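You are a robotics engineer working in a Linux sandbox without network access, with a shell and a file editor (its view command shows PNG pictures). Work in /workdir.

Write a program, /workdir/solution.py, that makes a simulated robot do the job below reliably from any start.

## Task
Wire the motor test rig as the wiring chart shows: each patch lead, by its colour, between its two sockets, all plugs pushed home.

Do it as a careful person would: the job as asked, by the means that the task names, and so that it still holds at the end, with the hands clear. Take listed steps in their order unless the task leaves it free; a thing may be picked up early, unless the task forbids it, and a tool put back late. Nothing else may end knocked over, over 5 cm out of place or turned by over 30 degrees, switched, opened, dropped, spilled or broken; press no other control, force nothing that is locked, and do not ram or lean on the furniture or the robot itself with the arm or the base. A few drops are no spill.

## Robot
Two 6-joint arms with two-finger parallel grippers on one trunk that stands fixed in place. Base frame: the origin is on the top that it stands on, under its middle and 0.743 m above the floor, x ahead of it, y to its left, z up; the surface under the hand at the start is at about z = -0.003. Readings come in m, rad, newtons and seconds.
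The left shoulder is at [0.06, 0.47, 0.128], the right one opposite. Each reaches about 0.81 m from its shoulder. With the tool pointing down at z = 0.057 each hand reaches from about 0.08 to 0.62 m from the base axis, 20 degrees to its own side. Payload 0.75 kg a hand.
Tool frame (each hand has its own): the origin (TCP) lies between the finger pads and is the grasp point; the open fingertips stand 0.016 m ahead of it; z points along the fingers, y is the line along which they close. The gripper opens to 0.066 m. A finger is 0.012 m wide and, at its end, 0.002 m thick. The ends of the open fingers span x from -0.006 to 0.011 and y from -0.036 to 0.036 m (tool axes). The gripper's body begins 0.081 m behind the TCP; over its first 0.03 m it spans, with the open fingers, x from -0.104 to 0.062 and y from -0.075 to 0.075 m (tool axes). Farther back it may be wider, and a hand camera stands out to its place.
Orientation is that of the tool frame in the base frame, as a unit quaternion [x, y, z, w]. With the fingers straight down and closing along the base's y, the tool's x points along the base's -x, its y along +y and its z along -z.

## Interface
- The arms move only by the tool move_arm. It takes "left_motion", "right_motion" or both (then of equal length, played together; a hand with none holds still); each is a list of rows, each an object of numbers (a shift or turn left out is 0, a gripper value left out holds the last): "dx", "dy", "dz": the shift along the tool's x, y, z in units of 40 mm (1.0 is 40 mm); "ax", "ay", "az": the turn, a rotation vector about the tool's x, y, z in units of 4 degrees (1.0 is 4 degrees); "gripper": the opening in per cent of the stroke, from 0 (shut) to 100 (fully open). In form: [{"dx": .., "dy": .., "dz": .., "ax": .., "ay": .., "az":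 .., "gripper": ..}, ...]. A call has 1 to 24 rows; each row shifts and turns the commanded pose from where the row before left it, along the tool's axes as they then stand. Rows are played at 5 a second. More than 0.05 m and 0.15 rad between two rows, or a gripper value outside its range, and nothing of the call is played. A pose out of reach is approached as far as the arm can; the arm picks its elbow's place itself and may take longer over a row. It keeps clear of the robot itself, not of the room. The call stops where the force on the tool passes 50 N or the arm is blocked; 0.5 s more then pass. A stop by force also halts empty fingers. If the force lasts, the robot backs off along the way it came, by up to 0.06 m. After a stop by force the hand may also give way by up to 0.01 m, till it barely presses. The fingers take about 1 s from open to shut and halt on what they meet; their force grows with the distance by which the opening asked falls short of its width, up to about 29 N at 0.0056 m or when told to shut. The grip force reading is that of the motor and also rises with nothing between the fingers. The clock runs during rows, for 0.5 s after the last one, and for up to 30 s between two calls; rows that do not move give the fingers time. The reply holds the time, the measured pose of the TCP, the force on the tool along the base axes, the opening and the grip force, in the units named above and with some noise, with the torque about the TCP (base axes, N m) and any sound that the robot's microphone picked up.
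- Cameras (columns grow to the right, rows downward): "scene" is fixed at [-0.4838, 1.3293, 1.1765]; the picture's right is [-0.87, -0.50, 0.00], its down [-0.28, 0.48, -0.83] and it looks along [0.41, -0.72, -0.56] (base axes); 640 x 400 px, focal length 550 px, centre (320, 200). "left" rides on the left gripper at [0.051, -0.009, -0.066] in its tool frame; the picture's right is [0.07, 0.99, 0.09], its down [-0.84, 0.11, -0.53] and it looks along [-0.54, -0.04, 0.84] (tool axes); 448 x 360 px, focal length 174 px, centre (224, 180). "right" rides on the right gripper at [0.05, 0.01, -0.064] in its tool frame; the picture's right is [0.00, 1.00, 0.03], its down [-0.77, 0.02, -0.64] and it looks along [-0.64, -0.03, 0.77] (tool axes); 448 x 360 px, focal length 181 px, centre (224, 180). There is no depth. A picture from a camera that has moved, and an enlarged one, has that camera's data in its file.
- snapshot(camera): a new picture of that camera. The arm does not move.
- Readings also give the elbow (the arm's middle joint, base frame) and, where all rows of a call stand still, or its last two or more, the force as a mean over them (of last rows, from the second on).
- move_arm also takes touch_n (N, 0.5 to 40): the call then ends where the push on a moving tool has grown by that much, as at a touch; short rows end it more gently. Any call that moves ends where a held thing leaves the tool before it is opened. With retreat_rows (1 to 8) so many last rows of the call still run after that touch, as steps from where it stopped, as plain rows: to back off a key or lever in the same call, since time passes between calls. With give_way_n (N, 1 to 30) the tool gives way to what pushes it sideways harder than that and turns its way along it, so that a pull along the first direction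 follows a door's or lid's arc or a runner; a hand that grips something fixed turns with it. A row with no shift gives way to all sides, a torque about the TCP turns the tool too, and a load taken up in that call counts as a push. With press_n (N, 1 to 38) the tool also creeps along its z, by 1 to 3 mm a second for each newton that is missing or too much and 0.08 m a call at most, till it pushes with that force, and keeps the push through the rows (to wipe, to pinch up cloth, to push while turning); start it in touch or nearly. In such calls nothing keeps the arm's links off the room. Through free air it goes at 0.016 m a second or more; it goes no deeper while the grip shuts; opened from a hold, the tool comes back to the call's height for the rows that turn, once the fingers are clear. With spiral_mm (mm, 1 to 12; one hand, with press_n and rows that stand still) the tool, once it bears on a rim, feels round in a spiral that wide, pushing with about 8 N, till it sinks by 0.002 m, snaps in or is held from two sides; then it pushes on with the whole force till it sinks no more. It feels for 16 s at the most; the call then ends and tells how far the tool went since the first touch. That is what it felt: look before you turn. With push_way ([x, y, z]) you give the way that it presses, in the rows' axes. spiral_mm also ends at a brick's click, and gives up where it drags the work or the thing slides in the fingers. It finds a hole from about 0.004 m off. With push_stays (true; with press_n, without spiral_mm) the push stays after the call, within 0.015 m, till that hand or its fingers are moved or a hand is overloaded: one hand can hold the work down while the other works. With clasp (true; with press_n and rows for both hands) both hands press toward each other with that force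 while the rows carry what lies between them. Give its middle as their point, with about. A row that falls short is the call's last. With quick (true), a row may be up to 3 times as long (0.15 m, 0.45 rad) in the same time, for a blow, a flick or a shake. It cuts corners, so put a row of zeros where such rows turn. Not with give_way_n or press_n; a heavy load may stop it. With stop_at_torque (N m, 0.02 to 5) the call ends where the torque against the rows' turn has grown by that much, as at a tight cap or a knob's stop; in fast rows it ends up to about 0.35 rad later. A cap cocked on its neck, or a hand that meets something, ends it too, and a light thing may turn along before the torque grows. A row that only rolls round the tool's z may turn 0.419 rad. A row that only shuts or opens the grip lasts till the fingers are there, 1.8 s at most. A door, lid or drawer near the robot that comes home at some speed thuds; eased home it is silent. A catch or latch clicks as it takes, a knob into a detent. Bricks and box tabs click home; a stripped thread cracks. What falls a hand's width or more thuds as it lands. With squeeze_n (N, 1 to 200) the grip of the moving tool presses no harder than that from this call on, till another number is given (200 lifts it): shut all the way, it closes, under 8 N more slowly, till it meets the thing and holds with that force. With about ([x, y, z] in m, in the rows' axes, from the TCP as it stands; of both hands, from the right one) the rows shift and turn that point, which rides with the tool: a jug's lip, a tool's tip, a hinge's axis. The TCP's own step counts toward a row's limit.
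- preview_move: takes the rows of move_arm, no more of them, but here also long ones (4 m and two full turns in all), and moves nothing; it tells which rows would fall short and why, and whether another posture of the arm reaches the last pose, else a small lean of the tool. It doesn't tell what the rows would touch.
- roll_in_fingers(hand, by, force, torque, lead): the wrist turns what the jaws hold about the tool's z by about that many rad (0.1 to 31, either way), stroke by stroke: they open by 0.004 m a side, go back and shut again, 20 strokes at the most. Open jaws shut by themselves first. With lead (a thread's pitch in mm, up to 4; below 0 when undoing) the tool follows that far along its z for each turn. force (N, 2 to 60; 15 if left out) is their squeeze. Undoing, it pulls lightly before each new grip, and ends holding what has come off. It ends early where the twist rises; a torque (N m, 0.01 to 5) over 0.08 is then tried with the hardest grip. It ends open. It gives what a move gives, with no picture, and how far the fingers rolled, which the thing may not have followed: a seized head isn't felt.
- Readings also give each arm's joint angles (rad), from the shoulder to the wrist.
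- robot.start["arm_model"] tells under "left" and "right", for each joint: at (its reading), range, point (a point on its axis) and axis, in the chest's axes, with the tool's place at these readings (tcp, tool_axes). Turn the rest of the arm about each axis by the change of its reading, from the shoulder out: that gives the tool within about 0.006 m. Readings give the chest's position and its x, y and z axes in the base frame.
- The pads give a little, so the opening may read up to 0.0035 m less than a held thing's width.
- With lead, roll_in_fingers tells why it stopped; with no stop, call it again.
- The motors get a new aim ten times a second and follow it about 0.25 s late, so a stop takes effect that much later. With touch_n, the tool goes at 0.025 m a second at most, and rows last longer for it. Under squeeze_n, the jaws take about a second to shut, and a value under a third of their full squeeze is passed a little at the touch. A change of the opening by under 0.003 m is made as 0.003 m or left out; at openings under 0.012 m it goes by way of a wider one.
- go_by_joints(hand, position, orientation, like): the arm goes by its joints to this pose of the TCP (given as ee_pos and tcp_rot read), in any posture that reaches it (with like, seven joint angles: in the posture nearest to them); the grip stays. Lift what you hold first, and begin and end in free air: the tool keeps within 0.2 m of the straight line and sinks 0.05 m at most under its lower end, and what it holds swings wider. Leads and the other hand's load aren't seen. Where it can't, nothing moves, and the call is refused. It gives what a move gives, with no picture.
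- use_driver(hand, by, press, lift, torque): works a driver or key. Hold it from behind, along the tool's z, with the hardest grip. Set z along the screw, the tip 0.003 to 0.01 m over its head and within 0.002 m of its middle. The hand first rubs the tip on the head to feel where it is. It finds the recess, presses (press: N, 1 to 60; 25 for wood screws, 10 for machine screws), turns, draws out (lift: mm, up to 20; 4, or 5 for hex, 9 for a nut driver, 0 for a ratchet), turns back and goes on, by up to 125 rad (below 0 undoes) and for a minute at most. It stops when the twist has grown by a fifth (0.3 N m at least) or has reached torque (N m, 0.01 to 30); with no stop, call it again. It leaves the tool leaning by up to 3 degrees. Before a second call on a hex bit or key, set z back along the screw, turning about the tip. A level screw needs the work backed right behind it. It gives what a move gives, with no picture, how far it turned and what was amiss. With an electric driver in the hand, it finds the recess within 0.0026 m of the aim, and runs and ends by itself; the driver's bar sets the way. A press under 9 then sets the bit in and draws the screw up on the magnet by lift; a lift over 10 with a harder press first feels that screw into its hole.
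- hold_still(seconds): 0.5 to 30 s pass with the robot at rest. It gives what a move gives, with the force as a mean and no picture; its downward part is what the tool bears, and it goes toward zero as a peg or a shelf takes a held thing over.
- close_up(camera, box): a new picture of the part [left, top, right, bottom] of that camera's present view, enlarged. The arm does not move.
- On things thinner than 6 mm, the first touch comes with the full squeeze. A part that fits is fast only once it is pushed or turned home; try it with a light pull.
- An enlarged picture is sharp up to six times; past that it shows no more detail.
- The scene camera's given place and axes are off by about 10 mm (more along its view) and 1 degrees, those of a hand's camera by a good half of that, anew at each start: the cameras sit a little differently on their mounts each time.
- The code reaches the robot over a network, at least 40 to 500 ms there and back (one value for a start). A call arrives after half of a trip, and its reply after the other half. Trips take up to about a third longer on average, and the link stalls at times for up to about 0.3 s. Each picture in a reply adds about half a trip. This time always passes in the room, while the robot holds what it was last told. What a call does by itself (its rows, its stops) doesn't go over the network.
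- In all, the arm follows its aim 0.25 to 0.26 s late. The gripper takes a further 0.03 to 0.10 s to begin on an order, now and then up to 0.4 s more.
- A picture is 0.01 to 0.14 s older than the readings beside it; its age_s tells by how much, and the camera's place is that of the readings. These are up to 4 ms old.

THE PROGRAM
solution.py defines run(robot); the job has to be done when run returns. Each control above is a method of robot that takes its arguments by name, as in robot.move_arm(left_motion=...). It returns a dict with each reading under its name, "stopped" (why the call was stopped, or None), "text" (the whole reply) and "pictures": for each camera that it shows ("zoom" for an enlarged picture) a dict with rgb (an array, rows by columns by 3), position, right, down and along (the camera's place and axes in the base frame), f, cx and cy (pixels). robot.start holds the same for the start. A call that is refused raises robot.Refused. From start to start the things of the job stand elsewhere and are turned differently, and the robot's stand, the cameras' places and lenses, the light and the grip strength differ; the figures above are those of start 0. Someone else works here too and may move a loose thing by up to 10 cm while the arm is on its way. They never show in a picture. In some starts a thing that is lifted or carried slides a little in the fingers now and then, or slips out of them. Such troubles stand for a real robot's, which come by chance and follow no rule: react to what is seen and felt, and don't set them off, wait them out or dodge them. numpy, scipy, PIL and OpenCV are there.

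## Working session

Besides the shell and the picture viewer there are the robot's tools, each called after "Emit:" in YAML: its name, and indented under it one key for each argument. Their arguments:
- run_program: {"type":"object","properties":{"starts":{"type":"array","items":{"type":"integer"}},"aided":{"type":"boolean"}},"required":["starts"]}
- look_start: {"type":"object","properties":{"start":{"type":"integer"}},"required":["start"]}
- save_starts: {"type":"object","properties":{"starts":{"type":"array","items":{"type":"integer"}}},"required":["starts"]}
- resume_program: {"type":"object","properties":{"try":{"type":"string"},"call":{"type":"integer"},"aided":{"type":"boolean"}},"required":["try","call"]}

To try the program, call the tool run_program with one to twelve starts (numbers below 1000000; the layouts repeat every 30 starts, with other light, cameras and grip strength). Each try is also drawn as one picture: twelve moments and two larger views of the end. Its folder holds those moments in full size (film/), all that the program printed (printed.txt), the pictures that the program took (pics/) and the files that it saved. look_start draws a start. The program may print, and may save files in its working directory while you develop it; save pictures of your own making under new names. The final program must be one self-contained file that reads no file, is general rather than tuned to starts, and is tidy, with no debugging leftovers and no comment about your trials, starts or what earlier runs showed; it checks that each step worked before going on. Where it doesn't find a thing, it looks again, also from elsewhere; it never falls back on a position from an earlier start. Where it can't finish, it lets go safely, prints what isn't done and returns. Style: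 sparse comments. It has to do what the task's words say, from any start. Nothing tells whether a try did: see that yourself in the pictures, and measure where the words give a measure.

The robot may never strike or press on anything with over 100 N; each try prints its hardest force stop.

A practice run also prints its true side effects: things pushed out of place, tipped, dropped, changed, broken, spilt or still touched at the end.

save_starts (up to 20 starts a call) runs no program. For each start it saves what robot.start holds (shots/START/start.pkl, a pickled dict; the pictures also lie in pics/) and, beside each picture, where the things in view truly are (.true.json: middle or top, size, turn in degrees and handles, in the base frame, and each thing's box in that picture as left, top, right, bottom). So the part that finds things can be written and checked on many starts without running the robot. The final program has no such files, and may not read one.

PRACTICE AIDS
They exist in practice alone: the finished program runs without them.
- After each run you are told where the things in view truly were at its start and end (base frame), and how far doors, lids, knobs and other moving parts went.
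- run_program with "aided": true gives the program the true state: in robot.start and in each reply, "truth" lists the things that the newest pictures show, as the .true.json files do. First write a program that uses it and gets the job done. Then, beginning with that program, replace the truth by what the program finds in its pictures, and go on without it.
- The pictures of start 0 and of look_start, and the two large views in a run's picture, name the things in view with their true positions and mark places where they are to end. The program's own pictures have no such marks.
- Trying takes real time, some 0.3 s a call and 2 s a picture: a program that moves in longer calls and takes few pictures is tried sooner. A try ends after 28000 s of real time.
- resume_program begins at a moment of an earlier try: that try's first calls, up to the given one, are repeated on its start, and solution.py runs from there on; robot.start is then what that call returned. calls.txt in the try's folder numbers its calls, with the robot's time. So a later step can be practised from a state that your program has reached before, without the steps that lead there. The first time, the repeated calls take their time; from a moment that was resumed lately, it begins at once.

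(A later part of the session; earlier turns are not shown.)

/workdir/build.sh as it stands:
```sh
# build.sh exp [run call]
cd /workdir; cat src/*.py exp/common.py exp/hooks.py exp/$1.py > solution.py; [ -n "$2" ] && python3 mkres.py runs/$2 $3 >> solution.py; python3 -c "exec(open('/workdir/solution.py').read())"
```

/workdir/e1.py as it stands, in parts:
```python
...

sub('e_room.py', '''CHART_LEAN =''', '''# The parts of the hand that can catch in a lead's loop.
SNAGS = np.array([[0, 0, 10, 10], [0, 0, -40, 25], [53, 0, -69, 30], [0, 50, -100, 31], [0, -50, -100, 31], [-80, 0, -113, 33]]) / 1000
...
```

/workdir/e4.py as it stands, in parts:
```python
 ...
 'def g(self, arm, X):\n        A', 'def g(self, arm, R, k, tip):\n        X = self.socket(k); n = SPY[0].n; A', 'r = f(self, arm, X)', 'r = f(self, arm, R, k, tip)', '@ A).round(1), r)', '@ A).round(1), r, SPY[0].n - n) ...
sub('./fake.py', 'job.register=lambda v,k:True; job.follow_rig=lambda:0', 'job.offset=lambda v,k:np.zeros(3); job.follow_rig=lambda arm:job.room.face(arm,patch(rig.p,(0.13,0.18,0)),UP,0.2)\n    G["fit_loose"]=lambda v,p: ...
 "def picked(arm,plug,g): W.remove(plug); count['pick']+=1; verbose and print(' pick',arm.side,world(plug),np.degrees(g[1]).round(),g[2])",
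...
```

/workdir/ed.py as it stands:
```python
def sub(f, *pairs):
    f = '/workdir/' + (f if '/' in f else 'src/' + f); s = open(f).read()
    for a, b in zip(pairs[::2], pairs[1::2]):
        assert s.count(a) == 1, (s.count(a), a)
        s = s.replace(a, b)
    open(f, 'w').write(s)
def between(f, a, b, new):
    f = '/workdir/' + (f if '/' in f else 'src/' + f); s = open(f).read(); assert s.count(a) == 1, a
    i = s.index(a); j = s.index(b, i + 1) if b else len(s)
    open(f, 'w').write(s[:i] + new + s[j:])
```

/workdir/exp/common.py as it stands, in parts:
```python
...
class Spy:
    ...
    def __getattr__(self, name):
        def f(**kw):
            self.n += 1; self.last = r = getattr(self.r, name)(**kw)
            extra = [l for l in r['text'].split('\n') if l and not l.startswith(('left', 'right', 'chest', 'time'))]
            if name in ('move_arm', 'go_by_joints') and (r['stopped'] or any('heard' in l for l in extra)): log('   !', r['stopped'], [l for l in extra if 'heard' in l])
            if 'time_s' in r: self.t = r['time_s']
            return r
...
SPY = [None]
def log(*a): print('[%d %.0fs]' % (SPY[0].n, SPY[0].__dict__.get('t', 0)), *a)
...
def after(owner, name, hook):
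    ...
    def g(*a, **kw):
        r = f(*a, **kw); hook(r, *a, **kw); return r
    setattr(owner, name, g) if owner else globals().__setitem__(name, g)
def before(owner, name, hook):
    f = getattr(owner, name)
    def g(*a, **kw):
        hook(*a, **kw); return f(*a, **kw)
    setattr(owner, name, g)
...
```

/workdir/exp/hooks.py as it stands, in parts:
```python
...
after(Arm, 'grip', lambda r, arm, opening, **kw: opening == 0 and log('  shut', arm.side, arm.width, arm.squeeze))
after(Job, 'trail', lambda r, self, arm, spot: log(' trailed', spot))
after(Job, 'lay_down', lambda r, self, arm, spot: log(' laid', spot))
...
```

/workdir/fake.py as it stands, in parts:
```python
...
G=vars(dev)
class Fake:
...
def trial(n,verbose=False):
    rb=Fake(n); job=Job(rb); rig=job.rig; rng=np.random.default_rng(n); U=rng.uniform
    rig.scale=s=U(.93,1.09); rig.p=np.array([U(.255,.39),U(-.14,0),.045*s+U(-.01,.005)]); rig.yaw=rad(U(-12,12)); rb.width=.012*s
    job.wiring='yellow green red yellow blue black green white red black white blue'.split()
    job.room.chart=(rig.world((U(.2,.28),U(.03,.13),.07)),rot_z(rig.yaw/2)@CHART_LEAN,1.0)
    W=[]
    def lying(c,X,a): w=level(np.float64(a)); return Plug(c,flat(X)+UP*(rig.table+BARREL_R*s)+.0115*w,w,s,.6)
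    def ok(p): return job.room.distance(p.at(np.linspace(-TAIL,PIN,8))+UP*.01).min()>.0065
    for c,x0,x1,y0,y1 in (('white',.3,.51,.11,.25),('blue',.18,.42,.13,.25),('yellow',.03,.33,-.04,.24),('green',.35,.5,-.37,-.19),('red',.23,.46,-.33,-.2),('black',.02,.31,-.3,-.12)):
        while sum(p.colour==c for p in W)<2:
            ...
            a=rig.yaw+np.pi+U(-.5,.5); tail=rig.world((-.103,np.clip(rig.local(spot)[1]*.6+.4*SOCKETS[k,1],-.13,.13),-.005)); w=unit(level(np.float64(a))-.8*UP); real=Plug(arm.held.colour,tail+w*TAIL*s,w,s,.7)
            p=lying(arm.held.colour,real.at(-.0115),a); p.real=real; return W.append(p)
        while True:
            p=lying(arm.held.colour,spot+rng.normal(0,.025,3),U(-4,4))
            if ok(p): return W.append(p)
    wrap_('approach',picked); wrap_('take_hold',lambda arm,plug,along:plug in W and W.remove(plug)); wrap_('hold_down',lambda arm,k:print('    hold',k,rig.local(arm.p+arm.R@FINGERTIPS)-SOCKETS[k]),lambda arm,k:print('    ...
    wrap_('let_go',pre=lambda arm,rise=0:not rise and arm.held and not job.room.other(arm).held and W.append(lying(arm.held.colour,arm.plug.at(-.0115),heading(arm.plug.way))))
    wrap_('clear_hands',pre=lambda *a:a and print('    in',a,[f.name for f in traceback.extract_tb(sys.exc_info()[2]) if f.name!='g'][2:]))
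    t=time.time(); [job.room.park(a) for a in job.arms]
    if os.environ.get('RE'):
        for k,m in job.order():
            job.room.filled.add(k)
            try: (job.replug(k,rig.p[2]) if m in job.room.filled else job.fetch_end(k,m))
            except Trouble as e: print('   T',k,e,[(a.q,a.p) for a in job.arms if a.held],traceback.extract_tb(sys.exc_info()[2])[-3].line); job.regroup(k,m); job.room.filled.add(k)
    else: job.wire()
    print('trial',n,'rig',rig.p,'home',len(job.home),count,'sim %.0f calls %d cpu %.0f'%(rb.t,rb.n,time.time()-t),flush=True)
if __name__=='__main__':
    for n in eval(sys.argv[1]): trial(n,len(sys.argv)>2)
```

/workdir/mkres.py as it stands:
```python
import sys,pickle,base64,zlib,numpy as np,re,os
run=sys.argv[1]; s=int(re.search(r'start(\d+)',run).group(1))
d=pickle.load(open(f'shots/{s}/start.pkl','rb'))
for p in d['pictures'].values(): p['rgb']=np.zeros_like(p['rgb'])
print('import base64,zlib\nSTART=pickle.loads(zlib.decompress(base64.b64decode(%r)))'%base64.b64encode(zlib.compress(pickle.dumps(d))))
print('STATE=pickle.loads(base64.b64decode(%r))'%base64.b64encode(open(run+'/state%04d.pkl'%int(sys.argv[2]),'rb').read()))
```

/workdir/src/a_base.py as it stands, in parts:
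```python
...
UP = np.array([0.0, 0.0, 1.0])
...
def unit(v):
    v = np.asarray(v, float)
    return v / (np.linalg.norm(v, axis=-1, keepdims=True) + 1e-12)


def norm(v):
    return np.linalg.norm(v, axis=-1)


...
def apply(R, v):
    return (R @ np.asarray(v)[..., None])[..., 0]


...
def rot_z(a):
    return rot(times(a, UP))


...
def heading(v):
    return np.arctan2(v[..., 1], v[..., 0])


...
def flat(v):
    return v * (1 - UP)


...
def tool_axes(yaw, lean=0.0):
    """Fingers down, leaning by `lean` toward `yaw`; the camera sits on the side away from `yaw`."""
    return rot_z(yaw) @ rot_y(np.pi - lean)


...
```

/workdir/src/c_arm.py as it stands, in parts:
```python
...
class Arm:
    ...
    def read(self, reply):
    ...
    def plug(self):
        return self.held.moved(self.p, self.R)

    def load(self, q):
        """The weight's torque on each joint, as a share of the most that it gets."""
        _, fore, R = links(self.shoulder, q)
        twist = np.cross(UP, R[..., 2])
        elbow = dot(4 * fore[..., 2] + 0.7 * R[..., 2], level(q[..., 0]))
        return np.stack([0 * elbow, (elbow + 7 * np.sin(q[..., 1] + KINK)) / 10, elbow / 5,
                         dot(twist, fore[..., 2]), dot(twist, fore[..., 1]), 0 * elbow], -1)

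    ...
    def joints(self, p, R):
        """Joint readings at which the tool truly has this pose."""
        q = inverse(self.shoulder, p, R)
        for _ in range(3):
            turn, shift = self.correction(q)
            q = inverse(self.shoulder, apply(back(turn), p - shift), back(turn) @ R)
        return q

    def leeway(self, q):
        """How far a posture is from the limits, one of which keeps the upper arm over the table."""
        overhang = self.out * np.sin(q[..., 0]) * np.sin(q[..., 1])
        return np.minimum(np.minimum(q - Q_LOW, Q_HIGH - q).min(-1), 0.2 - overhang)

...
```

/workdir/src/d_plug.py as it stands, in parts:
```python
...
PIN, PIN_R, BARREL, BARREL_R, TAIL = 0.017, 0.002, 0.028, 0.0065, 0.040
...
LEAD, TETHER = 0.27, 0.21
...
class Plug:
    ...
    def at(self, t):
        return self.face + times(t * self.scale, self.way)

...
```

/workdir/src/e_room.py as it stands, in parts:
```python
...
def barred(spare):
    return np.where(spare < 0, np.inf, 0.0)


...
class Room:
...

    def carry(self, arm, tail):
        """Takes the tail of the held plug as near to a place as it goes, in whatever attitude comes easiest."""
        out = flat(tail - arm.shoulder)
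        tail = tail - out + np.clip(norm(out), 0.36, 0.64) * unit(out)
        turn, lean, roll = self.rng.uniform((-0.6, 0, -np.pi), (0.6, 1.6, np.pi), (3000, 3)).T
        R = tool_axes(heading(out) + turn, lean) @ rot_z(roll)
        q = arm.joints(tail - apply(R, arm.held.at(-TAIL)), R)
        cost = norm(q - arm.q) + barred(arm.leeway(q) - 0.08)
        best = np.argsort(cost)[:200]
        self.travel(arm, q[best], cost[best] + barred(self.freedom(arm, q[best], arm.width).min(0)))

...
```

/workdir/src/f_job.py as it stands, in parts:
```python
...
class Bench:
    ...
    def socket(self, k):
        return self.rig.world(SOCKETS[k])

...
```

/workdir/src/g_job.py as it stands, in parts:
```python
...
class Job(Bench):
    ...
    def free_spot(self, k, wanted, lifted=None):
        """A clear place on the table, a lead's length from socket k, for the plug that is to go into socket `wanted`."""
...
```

View /workdir/tmp/a.png

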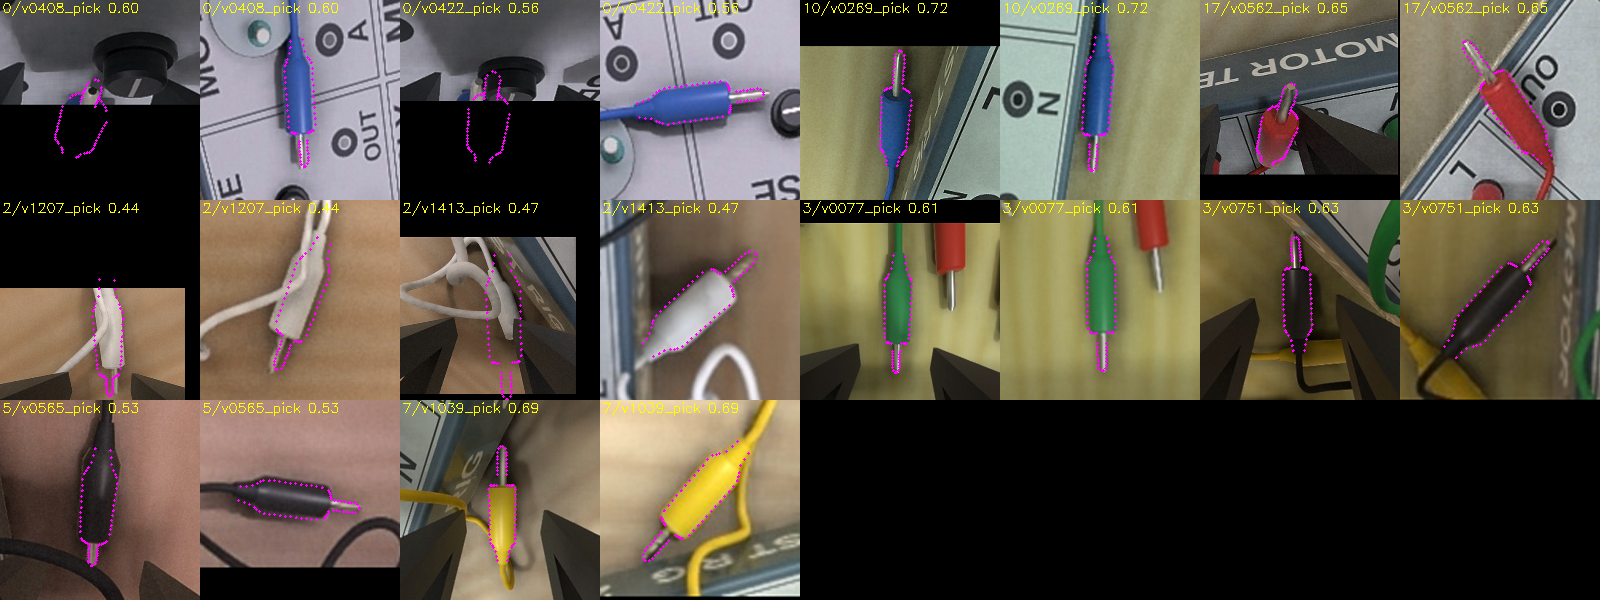

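Emit:
run_program:
  starts: [0,3,6,7,17,8,12,13,14,15,16,18]
  aided: true

```text
start 0: the program ran to its end; ended at 302 s after 113 calls; force stops 0; side effects: rig green lead a is still touched; picture: runs/036_start0/film.png
truly, at the start (base frame, m): red patch lead middle [0.249, -0.324, -0.001]; red banana plug middle [0.25, -0.235, 0.002], turned -40.0 degrees; red banana plug middle [0.296, -0.235, 0.002], turned -11.0 degrees; yellow patch lead middle [0.112, 0.178, -0.001]; yellow banana plug middle [0.03, 0.11, 0.002], turned -37.0 degrees; yellow banana plug middle [0.142, 0.072, 0.002], turned 4.0 degrees; green patch lead middle [0.417, -0.348, -0.001]; green banana plug middle [0.337, -0.337, 0.002], turned 51.0 degrees; green banana plug middle [0.385, -0.227, 0.002], turned 16.0 degrees; white patch lead middle [0.394, 0.231, -0.001]; white banana plug middle [0.309, 0.185, 0.002], turned -43.0 degrees; white banana plug middle [0.369, 0.127, 0.002], turned -23.0 degrees; blue patch lead middle [0.231, 0.225, -0.001]; blue banana plug middle [0.186, 0.147, 0.002], turned -45.0 degrees; blue banana plug middle [0.211, 0.132, 0.002], turned -21.0 degrees; black patch lead middle [0.218, -0.343, 0.002]
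truly, at the end (base frame, m): red patch lead middle [0.249, -0.324, -0.001]; red banana plug middle [0.25, -0.235, 0.002], turned -40.0 degrees; yellow patch lead middle [0.112, 0.178, -0.001]; yellow banana plug middle [0.03, 0.11, 0.002], turned -37.0 degrees; yellow banana plug middle [0.142, 0.072, 0.002], turned 4.0 degrees; green patch lead middle [0.185, -0.06, 0.1]; green banana plug middle [0.096, -0.059, 0.184], turned 116.0 degrees; green banana plug middle [0.117, -0.069, 0.006], turned -59.0 degrees; white patch lead middle [0.394, 0.231, -0.001]; white banana plug middle [0.309, 0.185, 0.002], turned -43.0 degrees; white banana plug middle [0.369, 0.127, 0.002], turned -23.0 degrees; blue patch lead middle [0.231, 0.225, -0.001]; blue banana plug middle [0.186, 0.147, 0.002], turned -45.0 degrees; black patch lead middle [0.218, -0.343, 0.002]; black banana plug middle [0.119, -0.33, 0.002], turned 69.0 degrees; black banana plug middle [0.15, -0.269, 0.002], turned 54.0 degrees

start 3: the program ran to its end; ended at 233 s after 88 calls; force stops 0; side effects: rig green lead b is still touched; picture: runs/036_start3/film.png
truly, at the start (base frame, m): red patch lead middle [0.33, -0.356, 0.001]; red banana plug middle [0.311, -0.252, 0.005], turned 6.0 degrees; red banana plug middle [0.347, -0.267, 0.005], turned 11.0 degrees; yellow patch lead middle [0.134, 0.083, 0.001]; yellow banana plug middle [0.158, 0.0, 0.005], turned 42.0 degrees; yellow banana plug middle [0.209, 0.003, 0.005], turned 43.0 degrees; green patch lead middle [0.404, -0.348, 0.001]; green banana plug middle [0.369, -0.232, 0.005], turned 3.0 degrees; green banana plug middle [0.432, -0.292, 0.005], turned 40.0 degrees; white patch lead middle [0.408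, 0.288, 0.001]; white banana plug middle [0.35, 0.208, 0.005], turned -44.0 degrees; white banana plug middle [0.397, 0.193, 0.005], turned -21.0 degrees; blue patch lead middle [0.255, 0.294, 0.001]; blue banana plug middle [0.298, 0.195, 0.005], turned 37.0 degrees; blue banana plug middle [0.283, 0.244, 0.006], turned -34.0 degrees; black patch lead middle [0.092, -0.222, 0.001]
truly, at the end (base frame, m): red patch lead middle [0.33, -0.356, 0.001]; yellow patch lead middle [0.134, 0.083, 0.001]; yellow banana plug middle [0.158, 0.0, 0.005], turned 42.0 degrees; yellow banana plug middle [0.209, 0.003, 0.005], turned 43.0 degrees; green patch lead middle [0.237, -0.017, 0.12]; green banana plug middle [0.186, -0.051, 0.009], turned 115.0 degrees; green banana plug middle [0.138, -0.017, 0.223], turned 106.0 degrees; black patch lead middle [0.092, -0.222, 0.001]; black banana plug middle [0.12, -0.127, 0.005], turned -29.0 degrees; black banana plug middle [0.157, -0.147, 0.005], turned -29.0 degrees; model rocket middle [0.441, 0.41, 0.042], turned -48.0 degrees; round card deck middle [0.273, 0.444, 0.008], turned -67.0 degrees; motor test rig middle [0.356, -0.019, 0.029], turned -86.0 degrees; round pedestal middle [0.404, 0.558, 0.019], turned -93.0 degrees; wiring chart middle [0.583, -0.014, 0.128], turned -87.0 degrees

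start 6: the program ran to its end; ended at 229 s after 91 calls; force stops 0; side effects: rig green lead a is still touched; picture: runs/036_start6/film.png
truly, at the start (base frame, m): red patch lead middle [0.375, -0.344, -0.004]; red banana plug middle [0.365, -0.233, -0.003], turned 14.0 degrees; red banana plug middle [0.387, -0.299, -0.003], turned 53.0 degrees; yellow patch lead middle [0.195, 0.245, -0.006]; yellow banana plug middle [0.122, 0.16, -0.003], turned -31.0 degrees; yellow banana plug middle [0.235, 0.148, -0.003], turned 3.0 degrees; green patch lead middle [0.453, -0.284, -0.006]; green banana plug middle [0.481, -0.192, -0.003], turned -52.0 degrees; green banana plug middle [0.536, -0.225, -0.003], turned -36.0 degrees; white patch lead middle [0.468, 0.294, -0.006]; white banana plug middle [0.423, 0.241, -0.003], turned -17.0 degrees; white banana plug middle [0.445, 0.178, -0.003], turned -32.0 degrees; blue patch lead middle [0.361, 0.312, -0.006]; blue banana plug middle [0.287, 0.259, -0.003], turned -29.0 degrees; blue banana plug middle [0.335, 0.205, -0.003], turned -36.0 degrees; black patch lead middle [0.184, -0.196, -0.006]
truly, at the end (base frame, m): red patch lead middle [0.375, -0.348, -0.004]; red banana plug middle [0.366, -0.238, -0.002], turned 8.0 degrees; red banana plug middle [0.386, -0.298, -0.002], turned 53.0 degrees; yellow patch lead middle [0.195, 0.245, -0.006]; yellow banana plug middle [0.122, 0.16, -0.003], turned -31.0 degrees; yellow banana plug middle [0.235, 0.148, -0.003], turned 3.0 degrees; green patch lead middle [0.15, -0.035, 0.093]; green banana plug middle [0.201, 0.044, 0.19], turned 62.0 degrees; green banana plug middle [0.226, -0.036, 0.0], turned 113.0 degrees; white patch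 lead middle [0.468, 0.294, -0.006]; white banana plug middle [0.423, 0.241, -0.003], turned -17.0 degrees; white banana plug middle [0.445, 0.178, -0.003], turned -32.0 degrees; blue patch lead middle [0.361, 0.312, -0.006]; blue banana plug middle [0.287, 0.259, -0.003], turned -29.0 degrees; blue banana plug middle [0.335, 0.205, -0.003], turned -36.0 degrees; black patch lead middle [0.184, -0.196, -0.006]

start 7: the program ran to its end; ended at 195 s after 82 calls; force stops 0; side effects: rig green lead a is still touched; picture: runs/036_start7/film.png
truly, at the start (base frame, m): red patch lead middle [0.37, -0.312, 0.001]; red banana plug middle [0.344, -0.216, 0.004], turned 9.0 degrees; red banana plug middle [0.4, -0.215, 0.004], turned -14.0 degrees; yellow patch lead middle [0.317, 0.222, 0.001]; yellow banana plug middle [0.234, 0.168, 0.004], turned -60.0 degrees; yellow banana plug middle [0.28, 0.133, 0.004], turned -12.0 degrees; green patch lead middle [0.468, -0.35, 0.001]; green banana plug middle [0.473, -0.235, 0.004], turned -27.0 degrees; green banana plug middle [0.534, -0.299, 0.004], turned 5.0 degrees; white patch lead middle [0.456, 0.271, 0.001]; white banana plug middle [0.455, 0.168, 0.004], turned 14.0 degrees; white banana plug middle [0.484, 0.185, 0.004], turned -4.0 degrees; blue patch lead middle [0.349, 0.262, 0.002]; blue banana plug middle [0.324, 0.179, 0.005], turned 6.0 degrees; blue banana plug middle [0.37, 0.154, 0.004], turned 6.0 degrees; black patch lead middle [0.221, -0.347, 0.001]
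truly, at the end (base frame, m): red patch lead middle [0.369, -0.311, 0.001]; red banana plug middle [0.344, -0.216, 0.004], turned 9.0 degrees; red banana plug middle [0.399, -0.215, 0.004], turned -15.0 degrees; yellow patch lead middle [0.317, 0.222, 0.001]; yellow banana plug middle [0.234, 0.168, 0.004], turned -60.0 degrees; yellow banana plug middle [0.28, 0.133, 0.004], turned -12.0 degrees; green patch lead middle [0.16, -0.122, 0.119]; green banana plug middle [0.148, -0.01, 0.215], turned 60.0 degrees; green banana plug middle [0.165, -0.101, 0.007], turned 176.0 degrees; white patch lead middle [0.456, 0.271, 0.001]; white banana plug middle [0.455, 0.168, 0.004], turned 14.0 degrees; white banana plug middle [0.484, 0.185, 0.004], turned -4.0 degrees; blue patch lead middle [0.349, 0.262, 0.002]; blue banana plug middle [0.324, 0.179, 0.005], turned 6.0 degrees; blue banana plug middle [0.37, 0.154, 0.004], turned 6.0 degrees; black patch lead middle [0.221, -0.347, 0.001]

start 17: the program ran to its end; ended at 270 s after 94 calls; force stops 0; side effects: rig green lead b is still touched; picture: runs/036_start17/film.png
truly, at the start (base frame, m): red patch lead middle [0.317, -0.393, 0.001]; red banana plug middle [0.302, -0.31, 0.003], turned 13.0 degrees; red banana plug middle [0.34, -0.293, 0.003], turned -6.0 degrees; yellow patch lead middle [0.121, 0.204, 0.0]; yellow banana plug middle [0.143, 0.093, 0.003], turned 20.0 degrees; yellow banana plug middle [0.196, 0.149, 0.003], turned 26.0 degrees; green patch lead middle [0.328, -0.371, 0.005]; green banana plug middle [0.358, -0.264, 0.004], turned -7.0 degrees; green banana plug middle [0.43, -0.363, 0.003], turned -73.0 degrees; white patch lead middle [0.426, 0.262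, 0.0]; white banana plug middle [0.406, 0.187, 0.003], turned 29.0 degrees; white banana plug middle [0.475, 0.154, 0.003], turned 15.0 degrees; blue patch lead middle [0.303, 0.236, 0.001]; blue banana plug middle [0.364, 0.177, 0.003], turned 50.0 degrees; blue banana plug middle [0.304, 0.132, 0.003], turned 13.0 degrees; black patch lead middle [0.26, -0.386, 0.001]
truly, at the end (base frame, m): red patch lead middle [0.317, -0.394, 0.001]; red banana plug middle [0.303, -0.31, 0.003], turned 12.0 degrees; red banana plug middle [0.338, -0.293, 0.003], turned -3.0 degrees; yellow patch lead middle [0.121, 0.204, 0.0]; yellow banana plug middle [0.143, 0.093, 0.003], turned 20.0 degrees; yellow banana plug middle [0.196, 0.149, 0.003], turned 26.0 degrees; green patch lead middle [0.059, -0.142, 0.134]; green banana plug middle [0.05, -0.139, 0.013], turned 69.0 degrees; green banana plug middle [0.144, -0.051, 0.211], turned -16.0 degrees; white patch lead middle [0.426, 0.262, 0.0]; white banana plug middle [0.406, 0.187, 0.003], turned 29.0 degrees; blue patch lead middle [0.303, 0.236, 0.001]; blue banana plug middle [0.364, 0.177, 0.003], turned 50.0 degrees; blue banana plug middle [0.304, 0.132, 0.003], turned 13.0 degrees; black patch lead middle [0.26, -0.386, 0.001]; black banana plug middle [0.212, -0.299, 0.003], turned 16.0 degrees

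start 8: the program ran to its end; ended at 172 s after 80 calls; force stops 0; side effects: rig green lead a is still touched; picture: runs/036_start8/film.png
truly, at the start (base frame, m): red patch lead middle [0.359, -0.414, 0.001]; red banana plug middle [0.327, -0.332, 0.004], turned -18.0 degrees; red banana plug middle [0.39, -0.309, 0.004], turned 0.0 degrees; yellow patch lead middle [0.344, 0.268, 0.0]; yellow banana plug middle [0.271, 0.202, 0.004], turned -36.0 degrees; yellow banana plug middle [0.305, 0.177, 0.004], turned -36.0 degrees; green patch lead middle [0.525, -0.317, 0.004]; green banana plug middle [0.464, -0.228, 0.004], turned 30.0 degrees; green banana plug middle [0.459, -0.293, 0.004], turned 87.0 degrees; white patch lead middle [0.456, 0.232, 0.0]; white banana plug middle [0.466, 0.113, 0.004], turned 7.0 degrees; white banana plug middle [0.485, 0.172, 0.004], turned 10.0 degrees; blue patch lead middle [0.409, 0.256, 0.002]; blue banana plug middle [0.394, 0.166, 0.004], turned 9.0 degrees; blue banana plug middle [0.415, 0.155, 0.004], turned -2.0 degrees; black patch lead middle [0.255, -0.383, 0.0]
truly, at the end (base frame, m): red patch lead middle [0.359, -0.414, 0.001]; red banana plug middle [0.39, -0.309, 0.004], turned 0.0 degrees; yellow patch lead middle [0.344, 0.268, 0.0]; yellow banana plug middle [0.271, 0.202, 0.004], turned -36.0 degrees; yellow banana plug middle [0.305, 0.177, 0.004], turned -36.0 degrees; green patch lead middle [0.202, -0.135, 0.123]; green banana plug middle [0.131, -0.048, 0.207], turned 73.0 degrees; green banana plug middle [0.168, -0.113, 0.011], turned -120.0 degrees; white patch lead middle [0.456, 0.232, 0.0]; white banana plug middle [0.466, 0.113, 0.004], turned 7.0 degrees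; white banana plug middle [0.485, 0.172, 0.004], turned 10.0 degrees; blue patch lead middle [0.409, 0.256, 0.002]; blue banana plug middle [0.394, 0.166, 0.004], turned 9.0 degrees; blue banana plug middle [0.415, 0.155, 0.004], turned -2.0 degrees; black patch lead middle [0.255, -0.383, 0.0]; black banana plug middle [0.225, -0.289, 0.004], turned 6.0 degrees

start 12: the program ran to its end; ended at 210 s after 86 calls; force stops 0; side effects: rig green lead a is still touched; picture: runs/036_start12/film.png
truly, at the start (base frame, m): red patch lead middle [0.354, -0.41, 0.001]; red banana plug middle [0.329, -0.303, 0.005], turned 1.0 degrees; red banana plug middle [0.414, -0.329, 0.005], turned -11.0 degrees; yellow patch lead middle [0.23, 0.067, 0.001]; yellow banana plug middle [0.158, -0.002, 0.005], turned -34.0 degrees; yellow banana plug middle [0.193, -0.025, 0.005], turned -34.0 degrees; green patch lead middle [0.473, -0.454, 0.002]; green banana plug middle [0.462, -0.366, 0.005], turned 21.0 degrees; green banana plug middle [0.489, -0.357, 0.005], turned -7.0 degrees; white patch lead middle [0.464, 0.177, 0.001]; white banana plug middle [0.451, 0.061, 0.005], turned 24.0 degrees; white banana plug middle [0.497, 0.118, 0.005], turned -30.0 degrees; blue patch lead middle [0.333, 0.19, 0.001]; blue banana plug middle [0.326, 0.124, 0.005], turned 44.0 degrees; blue banana plug middle [0.353, 0.078, 0.005], turned -1.0 degrees; black patch lead middle [0.172, -0.3, 0.001]
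truly, at the end (base frame, m): red patch lead middle [0.354, -0.41, 0.001]; red banana plug middle [0.414, -0.329, 0.005], turned -11.0 degrees; yellow patch lead middle [0.23, 0.067, 0.001]; yellow banana plug middle [0.158, -0.002, 0.005], turned -34.0 degrees; yellow banana plug middle [0.193, -0.025, 0.005], turned -34.0 degrees; green patch lead middle [0.202, 0.026, 0.119]; green banana plug middle [0.136, 0.059, 0.226], turned 105.0 degrees; green banana plug middle [0.175, 0.082, 0.009], turned -145.0 degrees; white patch lead middle [0.464, 0.177, 0.001]; white banana plug middle [0.451, 0.061, 0.005], turned 24.0 degrees; white banana plug middle [0.497, 0.118, 0.005], turned -30.0 degrees; blue patch lead middle [0.333, 0.19, 0.001]; blue banana plug middle [0.326, 0.124, 0.005], turned 44.0 degrees; blue banana plug middle [0.353, 0.078, 0.005], turned -1.0 degrees; black patch lead middle [0.172, -0.3, 0.001]; black banana plug middle [0.136, -0.214, 0.005], turned -4.0 degrees

start 13: the program ran to its end; ended at 252 s after 95 calls; force stops 0; side effects: rig green lead b is still touched; picture: runs/036_start13/film.png
truly, at the start (base frame, m): red patch lead middle [0.341, -0.487, -0.003]; red banana plug middle [0.329, -0.399, 0.001], turned -16.0 degrees; red banana plug middle [0.36, -0.387, 0.001], turned 4.0 degrees; yellow patch lead middle [0.131, 0.133, -0.003]; yellow banana plug middle [0.131, 0.033, 0.001], turned 24.0 degrees; yellow banana plug middle [0.238, 0.087, 0.001], turned 61.0 degrees; green patch lead middle [0.431, -0.45, -0.003]; green banana plug middle [0.426, -0.378, 0.001], turned -35.0 degrees; green banana plug middle [0.467, -0.344, 0.001], turned -15.0 degrees; white patch lead middle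 [0.408, 0.193, -0.002]; white banana plug middle [0.395, 0.097, 0.001], turned 1.0 degrees; white banana plug middle [0.434, 0.099, 0.001], turned 4.0 degrees; blue patch lead middle [0.362, 0.178, -0.002]; blue banana plug middle [0.309, 0.096, 0.001], turned -22.0 degrees; blue banana plug middle [0.345, 0.083, 0.001], turned -19.0 degrees; black patch lead middle [0.172, -0.243, -0.003]
truly, at the end (base frame, m): red patch lead middle [0.341, -0.487, -0.003]; red banana plug middle [0.329, -0.399, 0.001], turned -16.0 degrees; red banana plug middle [0.36, -0.387, 0.001], turned 4.0 degrees; yellow patch lead middle [0.131, 0.133, -0.003]; yellow banana plug middle [0.131, 0.033, 0.001], turned 24.0 degrees; yellow banana plug middle [0.238, 0.087, 0.001], turned 61.0 degrees; green patch lead middle [0.343, 0.097, 0.103]; green banana plug middle [0.297, 0.13, 0.003], turned 63.0 degrees; green banana plug middle [0.247, 0.128, 0.2], turned 75.0 degrees; white patch lead middle [0.408, 0.193, -0.002]; white banana plug middle [0.395, 0.097, 0.001], turned 0.0 degrees; white banana plug middle [0.434, 0.099, 0.001], turned 4.0 degrees; blue patch lead middle [0.362, 0.178, -0.002]; black patch lead middle [0.172, -0.243, -0.003]; black banana plug middle [0.087, -0.17, 0.001], turned 43.0 degrees; black banana plug middle [0.169, -0.151, 0.001], turned 32.0 degrees

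start 14: the program ran to its end; ended at 254 s after 96 calls; force stops 0; side effects: rig green lead b is still touched; picture: runs/036_start14/film.png
truly, at the start (base frame, m): red patch lead middle [0.391, -0.362, 0.0]; red banana plug middle [0.321, -0.332, 0.001], turned 15.0 degrees; red banana plug middle [0.388, -0.237, 0.001], turned 3.0 degrees; yellow patch lead middle [0.263, 0.241, -0.002]; yellow banana plug middle [0.262, 0.127, 0.001], turned -7.0 degrees; yellow banana plug middle [0.321, 0.181, 0.001], turned 15.0 degrees; green patch lead middle [0.417, -0.374, 0.0]; green banana plug middle [0.419, -0.277, 0.001], turned -6.0 degrees; green banana plug middle [0.458, -0.292, 0.001], turned -38.0 degrees; white patch lead middle [0.486, 0.27, -0.002]; white banana plug middle [0.438, 0.168, 0.001], turned -18.0 degrees; white banana plug middle [0.514, 0.189, 0.001], turned -16.0 degrees; blue patch lead middle [0.395, 0.261, -0.002]; blue banana plug middle [0.377, 0.18, 0.001], turned -3.0 degrees; blue banana plug middle [0.396, 0.155, 0.001], turned -5.0 degrees; black patch lead middle [0.278, -0.312, -0.002]
truly, at the end (base frame, m): red patch lead middle [0.422, -0.305, 0.001]; red banana plug middle [0.332, -0.298, 0.002], turned -81.0 degrees; red banana plug middle [0.391, -0.217, 0.003], turned -161.0 degrees; yellow patch lead middle [0.263, 0.241, -0.002]; yellow banana plug middle [0.262, 0.127, 0.001], turned -7.0 degrees; yellow banana plug middle [0.321, 0.181, 0.001], turned 15.0 degrees; green patch lead middle [0.215, 0.046, 0.092]; green banana plug middle [0.153, 0.067, 0.004], turned 69.0 degrees; green banana plug middle [0.179, 0.107, 0.198], turned 51.0 degrees; white patch lead middle [0.486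, 0.27, -0.002]; white banana plug middle [0.438, 0.168, 0.001], turned -18.0 degrees; white banana plug middle [0.514, 0.189, 0.001], turned -16.0 degrees; blue patch lead middle [0.395, 0.261, -0.002]; blue banana plug middle [0.377, 0.18, 0.001], turned -3.0 degrees; blue banana plug middle [0.396, 0.155, 0.001], turned -5.0 degrees; black patch lead middle [0.277, -0.312, -0.002]

start 15: the program ran to its end; ended at 224 s after 94 calls; force stops 0; side effects: rig green lead b is still touched; picture: runs/036_start15/film.png
truly, at the start (base frame, m): red patch lead middle [0.299, -0.31, 0.0]; red banana plug middle [0.376, -0.236, 0.003], turned -75.0 degrees; red banana plug middle [0.393, -0.306, 0.003], turned -64.0 degrees; yellow patch lead middle [0.24, 0.254, 0.0]; yellow banana plug middle [0.192, 0.147, 0.003], turned -3.0 degrees; yellow banana plug middle [0.303, 0.179, 0.003], turned 1.0 degrees; green patch lead middle [0.535, -0.327, 0.0]; green banana plug middle [0.439, -0.364, 0.003], turned 92.0 degrees; green banana plug middle [0.45, -0.256, 0.003], turned 70.0 degrees; white patch lead middle [0.415, 0.241, 0.0]; white banana plug middle [0.332, 0.165, 0.003], turned -11.0 degrees; white banana plug middle [0.417, 0.156, 0.003], turned -28.0 degrees; blue patch lead middle [0.343, 0.235, 0.0]; blue banana plug middle [0.348, 0.138, 0.003], turned 6.0 degrees; blue banana plug middle [0.392, 0.151, 0.003], turned 27.0 degrees; black patch lead middle [0.109, -0.205, 0.0]
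truly, at the end (base frame, m): red patch lead middle [0.299, -0.31, 0.0]; red banana plug middle [0.376, -0.236, 0.003], turned -75.0 degrees; red banana plug middle [0.393, -0.306, 0.003], turned -64.0 degrees; yellow patch lead middle [0.24, 0.254, 0.0]; yellow banana plug middle [0.192, 0.147, 0.003], turned -3.0 degrees; yellow banana plug middle [0.303, 0.179, 0.003], turned 1.0 degrees; green patch lead middle [0.225, 0.104, 0.099]; green banana plug middle [0.171, 0.064, 0.006], turned 122.0 degrees; green banana plug middle [0.133, 0.074, 0.193], turned 109.0 degrees; white patch lead middle [0.415, 0.241, 0.0]; white banana plug middle [0.332, 0.165, 0.003], turned -11.0 degrees; white banana plug middle [0.417, 0.156, 0.003], turned -28.0 degrees; blue patch lead middle [0.343, 0.235, 0.0]; blue banana plug middle [0.348, 0.138, 0.003], turned 6.0 degrees; blue banana plug middle [0.392, 0.151, 0.003], turned 27.0 degrees; black patch lead middle [0.109, -0.205, 0.0]

start 16: the program ran to its end; ended at 277 s after 96 calls; force stops 0; side effects: rig green lead a is still touched; picture: runs/036_start16/film.png
truly, at the start (base frame, m): red patch lead middle [0.278, -0.42, -0.001]; red banana plug middle [0.322, -0.302, 0.001], turned -26.0 degrees; red banana plug middle [0.346, -0.404, 0.002], turned -50.0 degrees; yellow patch lead middle [0.114, 0.067, -0.002]; yellow banana plug middle [0.115, -0.013, 0.001], turned 45.0 degrees; yellow banana plug middle [0.148, -0.031, 0.001], turned 5.0 degrees; green patch lead middle [0.438, -0.348, -0.002]; green banana plug middle [0.394, -0.269, 0.001], turned 19.0 degrees; green banana plug middle [0.409, -0.253, 0.001], turned 25.0 degrees; white patch lead middle [0.395, 0.152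, -0.002]; white banana plug middle [0.415, 0.063, 0.001], turned 37.0 degrees; white banana plug middle [0.44, 0.067, 0.001], turned 17.0 degrees; blue patch lead middle [0.316, 0.162, -0.002]; blue banana plug middle [0.273, 0.067, 0.001], turned -12.0 degrees; blue banana plug middle [0.319, 0.073, 0.001], turned -20.0 degrees; black patch lead middle [0.206, -0.35, -0.001]
truly, at the end (base frame, m): red patch lead middle [0.278, -0.42, -0.001]; red banana plug middle [0.322, -0.302, 0.001], turned -26.0 degrees; red banana plug middle [0.346, -0.404, 0.002], turned -50.0 degrees; yellow patch lead middle [0.114, 0.067, -0.002]; yellow banana plug middle [0.115, -0.013, 0.001], turned 45.0 degrees; yellow banana plug middle [0.148, -0.031, 0.001], turned 5.0 degrees; green patch lead middle [0.193, 0.025, 0.094]; green banana plug middle [0.124, 0.079, 0.19], turned 87.0 degrees; green banana plug middle [0.166, 0.093, 0.005], turned -137.0 degrees; white patch lead middle [0.395, 0.152, -0.002]; white banana plug middle [0.415, 0.063, 0.001], turned 37.0 degrees; white banana plug middle [0.44, 0.067, 0.001], turned 17.0 degrees; blue patch lead middle [0.316, 0.162, -0.002]; blue banana plug middle [0.273, 0.067, 0.001], turned -12.0 degrees; blue banana plug middle [0.319, 0.073, 0.001], turned -20.0 degrees; black patch lead middle [0.206, -0.35, -0.001]

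start 18: the program ran to its end; ended at 198 s after 86 calls; force stops 0; side effects: rig green lead a is still touched; picture: runs/036_start18/film.png
truly, at the start (base frame, m): red patch lead middle [0.324, -0.415, -0.007]; red banana plug middle [0.29, -0.306, -0.003], turned 12.0 degrees; red banana plug middle [0.355, -0.335, -0.003], turned 15.0 degrees; yellow patch lead middle [0.173, 0.218, -0.007]; yellow banana plug middle [0.115, 0.136, -0.003], turned -25.0 degrees; yellow banana plug middle [0.17, 0.118, -0.003], turned 1.0 degrees; green patch lead middle [0.355, -0.376, -0.006]; green banana plug middle [0.349, -0.284, -0.003], turned -26.0 degrees; green banana plug middle [0.413, -0.282, -0.003], turned -22.0 degrees; white patch lead middle [0.427, 0.224, -0.007]; white banana plug middle [0.385, 0.127, -0.003], turned -13.0 degrees; white banana plug middle [0.425, 0.133, -0.003], turned -24.0 degrees; blue patch lead middle [0.369, 0.194, -0.006]; blue banana plug middle [0.334, 0.105, -0.003], turned -16.0 degrees; blue banana plug middle [0.295, 0.145, -0.003], turned -44.0 degrees; black patch lead middle [0.195, -0.312, -0.007]
truly, at the end (base frame, m): red patch lead middle [0.322, -0.415, -0.007]; red banana plug middle [0.291, -0.308, -0.003], turned 11.0 degrees; red banana plug middle [0.356, -0.33, -0.003], turned 8.0 degrees; yellow patch lead middle [0.173, 0.218, -0.007]; yellow banana plug middle [0.115, 0.136, -0.003], turned -25.0 degrees; yellow banana plug middle [0.17, 0.118, -0.003], turned 1.0 degrees; green patch lead middle [0.181, -0.138, 0.113]; green banana plug middle [0.152, -0.037, 0.217], turned 55.0 degrees; green banana plug middle [0.159, -0.104, 0.0], turned -140.0 degrees; white patch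 lead middle [0.427, 0.224, -0.007]; white banana plug middle [0.385, 0.127, -0.003], turned -13.0 degrees; white banana plug middle [0.425, 0.133, -0.003], turned -24.0 degrees; blue patch lead middle [0.369, 0.194, -0.006]; blue banana plug middle [0.334, 0.105, -0.003], turned -16.0 degrees; blue banana plug middle [0.295, 0.145, -0.003], turned -44.0 degrees; black patch lead middle [0.195, -0.312, -0.007]
```

```bash
cd /workdir && cp -r src old/src5 && ls runs | tail -13 | head -3; cat > sum.sh <<'E'
for d in /workdir/runs/$1*; do echo; echo "== ${d##*/}"; grep -E 'PLUG_IN|RESEAT|REPLUG|SWEEP|TROUBLE|HOME|Error|pushed False|thud' $d/printed.txt | sed "s/'//g" | awk '{n=substr($1,2)} /PLUG_IN/{printf "%s:%s%s ", n, substr($5,1,3), $4; next} /SWEEP/{printf "sw "; next} /RESEAT|REPLUG/{printf "%s:%s%s ", n, $3, $4; next} /pushed/{printf "nosnap "; next} /TROUBLE/{$1="";$2="";$3=""; sub(/\[[a-z_]*, [a-z_]*, /,"["); printf "\n %s:%s ", n, substr($0,3,110); next} {printf "\n%s", substr($0,1,40)}'; done
E
sh sum.sh 036
```

```text
035_start7
036_start0
036_start12

== 036_start0
98:gre6 
    job = begin(robot); log(job.order())
TypeError: <lambda>() takes 4 positional
== 036_start12
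70:gre6 
    job = begin(robot); log(job.order())
TypeError: <lambda>() takes 4 positional
== 036_start13
78:gre6 
    job = begin(robot); log(job.order())
TypeError: <lambda>() takes 4 positional
== 036_start14
81:gre6 
    job = begin(robot); log(job.order())
TypeError: <lambda>() takes 4 positional
== 036_start15
80:gre6 
    job = begin(robot); log(job.order())
TypeError: <lambda>() takes 4 positional
== 036_start16
82:gre6 
    job = begin(robot); log(job.order())
TypeError: <lambda>() takes 4 positional
== 036_start17
80:gre6 
    job = begin(robot); log(job.order())
TypeError: <lambda>() takes 4 positional
== 036_start18
70:gre6 
    job = begin(robot); log(job.order())
TypeError: <lambda>() takes 4 positional
== 036_start3
74:gre6 
    job = begin(robot); log(job.order())
TypeError: <lambda>() takes 4 positional
== 036_start6
77:gre6 
    job = begin(robot); log(job.order())
TypeError: <lambda>() takes 4 positional
== 036_start7
66:gre6 
    job = begin(robot); log(job.order())
TypeError: <lambda>() takes 4 positional
== 036_start8
64:gre6 
    job = begin(robot); log(job.order())
TypeError: <lambda>() takes 4 positional
```

```bash
cd /workdir && cat > tmp/dbg.py <<'E'
from fake import *
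T={0:([0.096,-0.059,0.184],[0.117,-0.069],[0.185,-0.06]),3:([0.138,-0.017,0.223],[0.186,-0.051],[0.237,-0.017]),6:([0.201,0.044,0.19],[0.226,-0.036],[0.15,-0.035]),7:([0.148,-0.01,0.215],[0.165,-0.101],[0.16,-0.122]),17:([0.144,-0.051,0.211],[0.05,-0.139],[0.059,-0.142]),8:([0.131,-0.048,0.207],[0.168,-0.113],[0.202,-0.135]),12:([0.136,0.059,0.226],[0.175,0.082],[0.202,0.026]),13:([0.247,0.128,0.2],[0.297,0.13],[0.343,0.097]),14:([0.179,0.107,0.198],[0.153,0.067],[0.215,0.046]),15:([0.133,0.074,0.193],[0.171,0.064],[0.225,0.104]),16:([0.124,0.079,0.19],[0.166,0.093],[0.193,0.025]),18:([0.152,-0.037,0.217],[0.159,-0.104],[0.181,-0.138])}
for s,(h,l,m) in T.items():
    st=pickle.load(open(glob.glob(f'runs/036_start{s}/state*')[0],'rb')); job=Job(Fake(s)); job.rig.p,job.rig.yaw,job.rig.scale=st['rig']; job.loose=[Plug(*[d[k] for k in ('colour','face','way','scale','score')]) for d in st['loose']]
    best=None
    for w in (1,6):
        spot=job.free_spot(6,w,'green'); tail=spot+UP*((LEAD+TAIL+PIN)*job.rig.scale-.12)+.04*unit(flat(job.socket(6)-spot)); d=norm(tail-h)
        if best is None or d<best[0]: best=d,w,spot,tail
    d,w,spot,tail=best; print(s,w,'spot',(spot[:2]*1000).round(),'tail-mid',((tail-h)*1000).round(),'loose-spot',((l-spot[:2])*1000).round(),'bow',((m-spot[:2])*1000).round(),'sock',((job.socket(6)-spot)[:2]*1000).round())
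E
./py tmp/dbg.py; python3 - <<'E'
import cv2,glob,numpy as np
ims=[cv2.resize(cv2.imread(sorted(glob.glob(f'/workdir/runs/036_start{s}/film/*'))[-1]),(480,300)) for s in (17,7,6)]
cv2.imwrite('/workdir/tmp/a.png',np.hstack(ims)); print(sorted(glob.glob(f'/workdir/runs/036_start17/film/*'))[-3:])
E
```

```text
0 6 spot [ 91. -91.] tail-mid [22. -3. -6.] loose-spot [26. 22.] bow [94. 31.] sock [130. 143.]
3 6 spot [134. -43.] tail-mid [25.  2. -9.] loose-spot [52. -8.] bow [103.  26.] sock [142. 134.]
6 6 spot [159.  -8.] tail-mid [-11. -27.  -4.] loose-spot [ 67. -28.] bow [ -9. -27.] sock [142. 115.]
7 6 spot [121.  93.] tail-mid [13. 99. -6.] loose-spot [  44. -194.] bow [  39. -215.] sock [145. -17.]
17 1 spot [ 94. -89.] tail-mid [-20. -11.  -0.] loose-spot [-44. -50.] bow [-35. -53.] sock [127. 112.]
8 6 spot [122. -97.] tail-mid [ 19. -20.  -5.] loose-spot [ 46. -16.] bow [ 80. -38.] sock [130. 138.]
12 6 spot [134.  86.] tail-mid [33.  7. -9.] loose-spot [41. -4.] bow [ 68. -60.] sock [159. -91.]
13 1 spot [260. 145.] tail-mid [ 20. -22. -13.] loose-spot [ 37. -15.] bow [ 83. -48.] sock [  32. -164.]
14 1 spot [126.  88.] tail-mid [-13. -21. -17.] loose-spot [ 27. -21.] bow [ 89. -42.] sock [155.  -7.]
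15 1 spot [128.  92.] tail-mid [32.  1. -9.] loose-spot [ 43. -28.] bow [97. 12.] sock [158. -74.]
16 1 spot [123.  98.] tail-mid [ 27. -10.  -9.] loose-spot [43. -5.] bow [ 70. -73.] sock [ 102. -106.]
18 6 spot [119. -83.] tail-mid [ -1. -22.  -6.] loose-spot [ 40. -21.] bow [ 62. -55.] sock [148. 117.]
['/workdir/runs/036_start17/film/09_205s.png', '/workdir/runs/036_start17/film/10_240s.png', '/workdir/runs/036_start17/film/11_270s.png']
```

```bash
cd /workdir && cat > e5.py <<'E'
from ed import *
between('e_room.py', '    def carry', '        cost = norm(q - arm.q) + barred(arm.leeway(q) - 0.08)', '''    def carry(self, arm, place):
        """Takes the point from which the held plug's lead hangs as near to a place as it goes, in the easiest attitude."""
        out = flat(place - arm.shoulder)
        place = place - out + np.clip(norm(out), 0.38, 0.62) * unit(out)
        turn, lean, roll = self.rng.uniform((-0.6, 0, -np.pi), (0.6, 1.6, np.pi), (3000, 3)).T
        R = tool_axes(heading(out) + turn, lean) @ rot_z(roll)
        q = arm.joints(place - apply(R, arm.held.at(-TAIL - 0.05)), R)
''')
sub('exp/hooks.py', "lambda r, self, arm, spot: log(' trailed', spot)", "lambda r, self, arm, k, w: log(' trailed', arm.far_end, arm.plug.way)")
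sub('exp/common.py', "r = f(*a, **kw); hook(r, *a, **kw); return r", "r = f(*a, **kw)\n        try: hook(r, *a, **kw)\n        except Exception as e: log('HOOKFAIL', name, repr(e))\n        return r",
 "        hook(*a, **kw); return f(*a, **kw)", "        try: hook(*a, **kw)\n        except Exception as e: log('HOOKFAIL', name, repr(e))\n        return f(*a, **kw)")
sub('./fake.py', "rb=Fake(n); job=Job(rb);", "rb=Fake(n); SPY[0]=Spy(rb); job=Job(SPY[0]);", "    t=time.time(); [job", """    t=time.time(); [job""", "if __name__=='__main__':\n", """if __name__=='__main__':
    if os.environ.get('HK'): exec(open('/workdir/exp/hooks.py').read(),G); G.update(dump=lambda *a,**k:0,draw=lambda *a:0,scene=lambda *a:0,save_state=lambda *a:0)
""")
E
./py e5.py && (HK=1 ./py fake.py "range(4,7)" > tmp/f1.txt 2>&1 & HK=1 RE=1 ./py fake.py "range(2,4)" > tmp/f2.txt 2>&1; wait; cat tmp/f1.txt tmp/f2.txt | grep -E 'trial|HOOK|TROUB|Error' | tr -s ' ' | cut -c1-200); sh build.sh f2; rm -r old/src5; cp -r src old/src5
```

```text
 for n in eval(sys.argv[1]): trial(n,len(sys.argv)>2)
 File "/workdir/fake.py", line 65, in trial
KeyError: 'text'
 for n in eval(sys.argv[1]): trial(n,len(sys.argv)>2)
 File "/workdir/fake.py", line 63, in trial
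KeyError: 'text'
```

```bash
cd /workdir && sed -i "s/r\['text'\].split/r.get('text', '').split/" exp/common.py && (HK=1 ./py fake.py "range(4,7)" > tmp/f1.txt 2>&1 & HK=1 RE=1 ./py fake.py "range(2,4)" > tmp/f2.txt 2>&1; wait; cat tmp/f1.txt tmp/f2.txt | grep -E 'trial|HOOK|TROUB|Error' | tr -s ' ' | cut -c1-200); sh build.sh f2
```

```text
trial 4 rig [ 0.324 -0.003 0.04 ] home 12 {'pick': 13} sim 1079 calls 482 cpu 24
trial 5 rig [ 0.364 -0.068 0.042] home 12 {'pick': 13} sim 1014 calls 482 cpu 24
trial 6 rig [ 0.301 -0.088 0.041] home 12 {'pick': 14} sim 1189 calls 527 cpu 32
trial 2 rig [ 0.295 -0.026 0.035] home 12 {'pick': 0} sim 1063 calls 510 cpu 43
trial 3 rig [ 0.287 -0.028 0.041] home 11 {'pick': 0} sim 1044 calls 496 cpu 44
```

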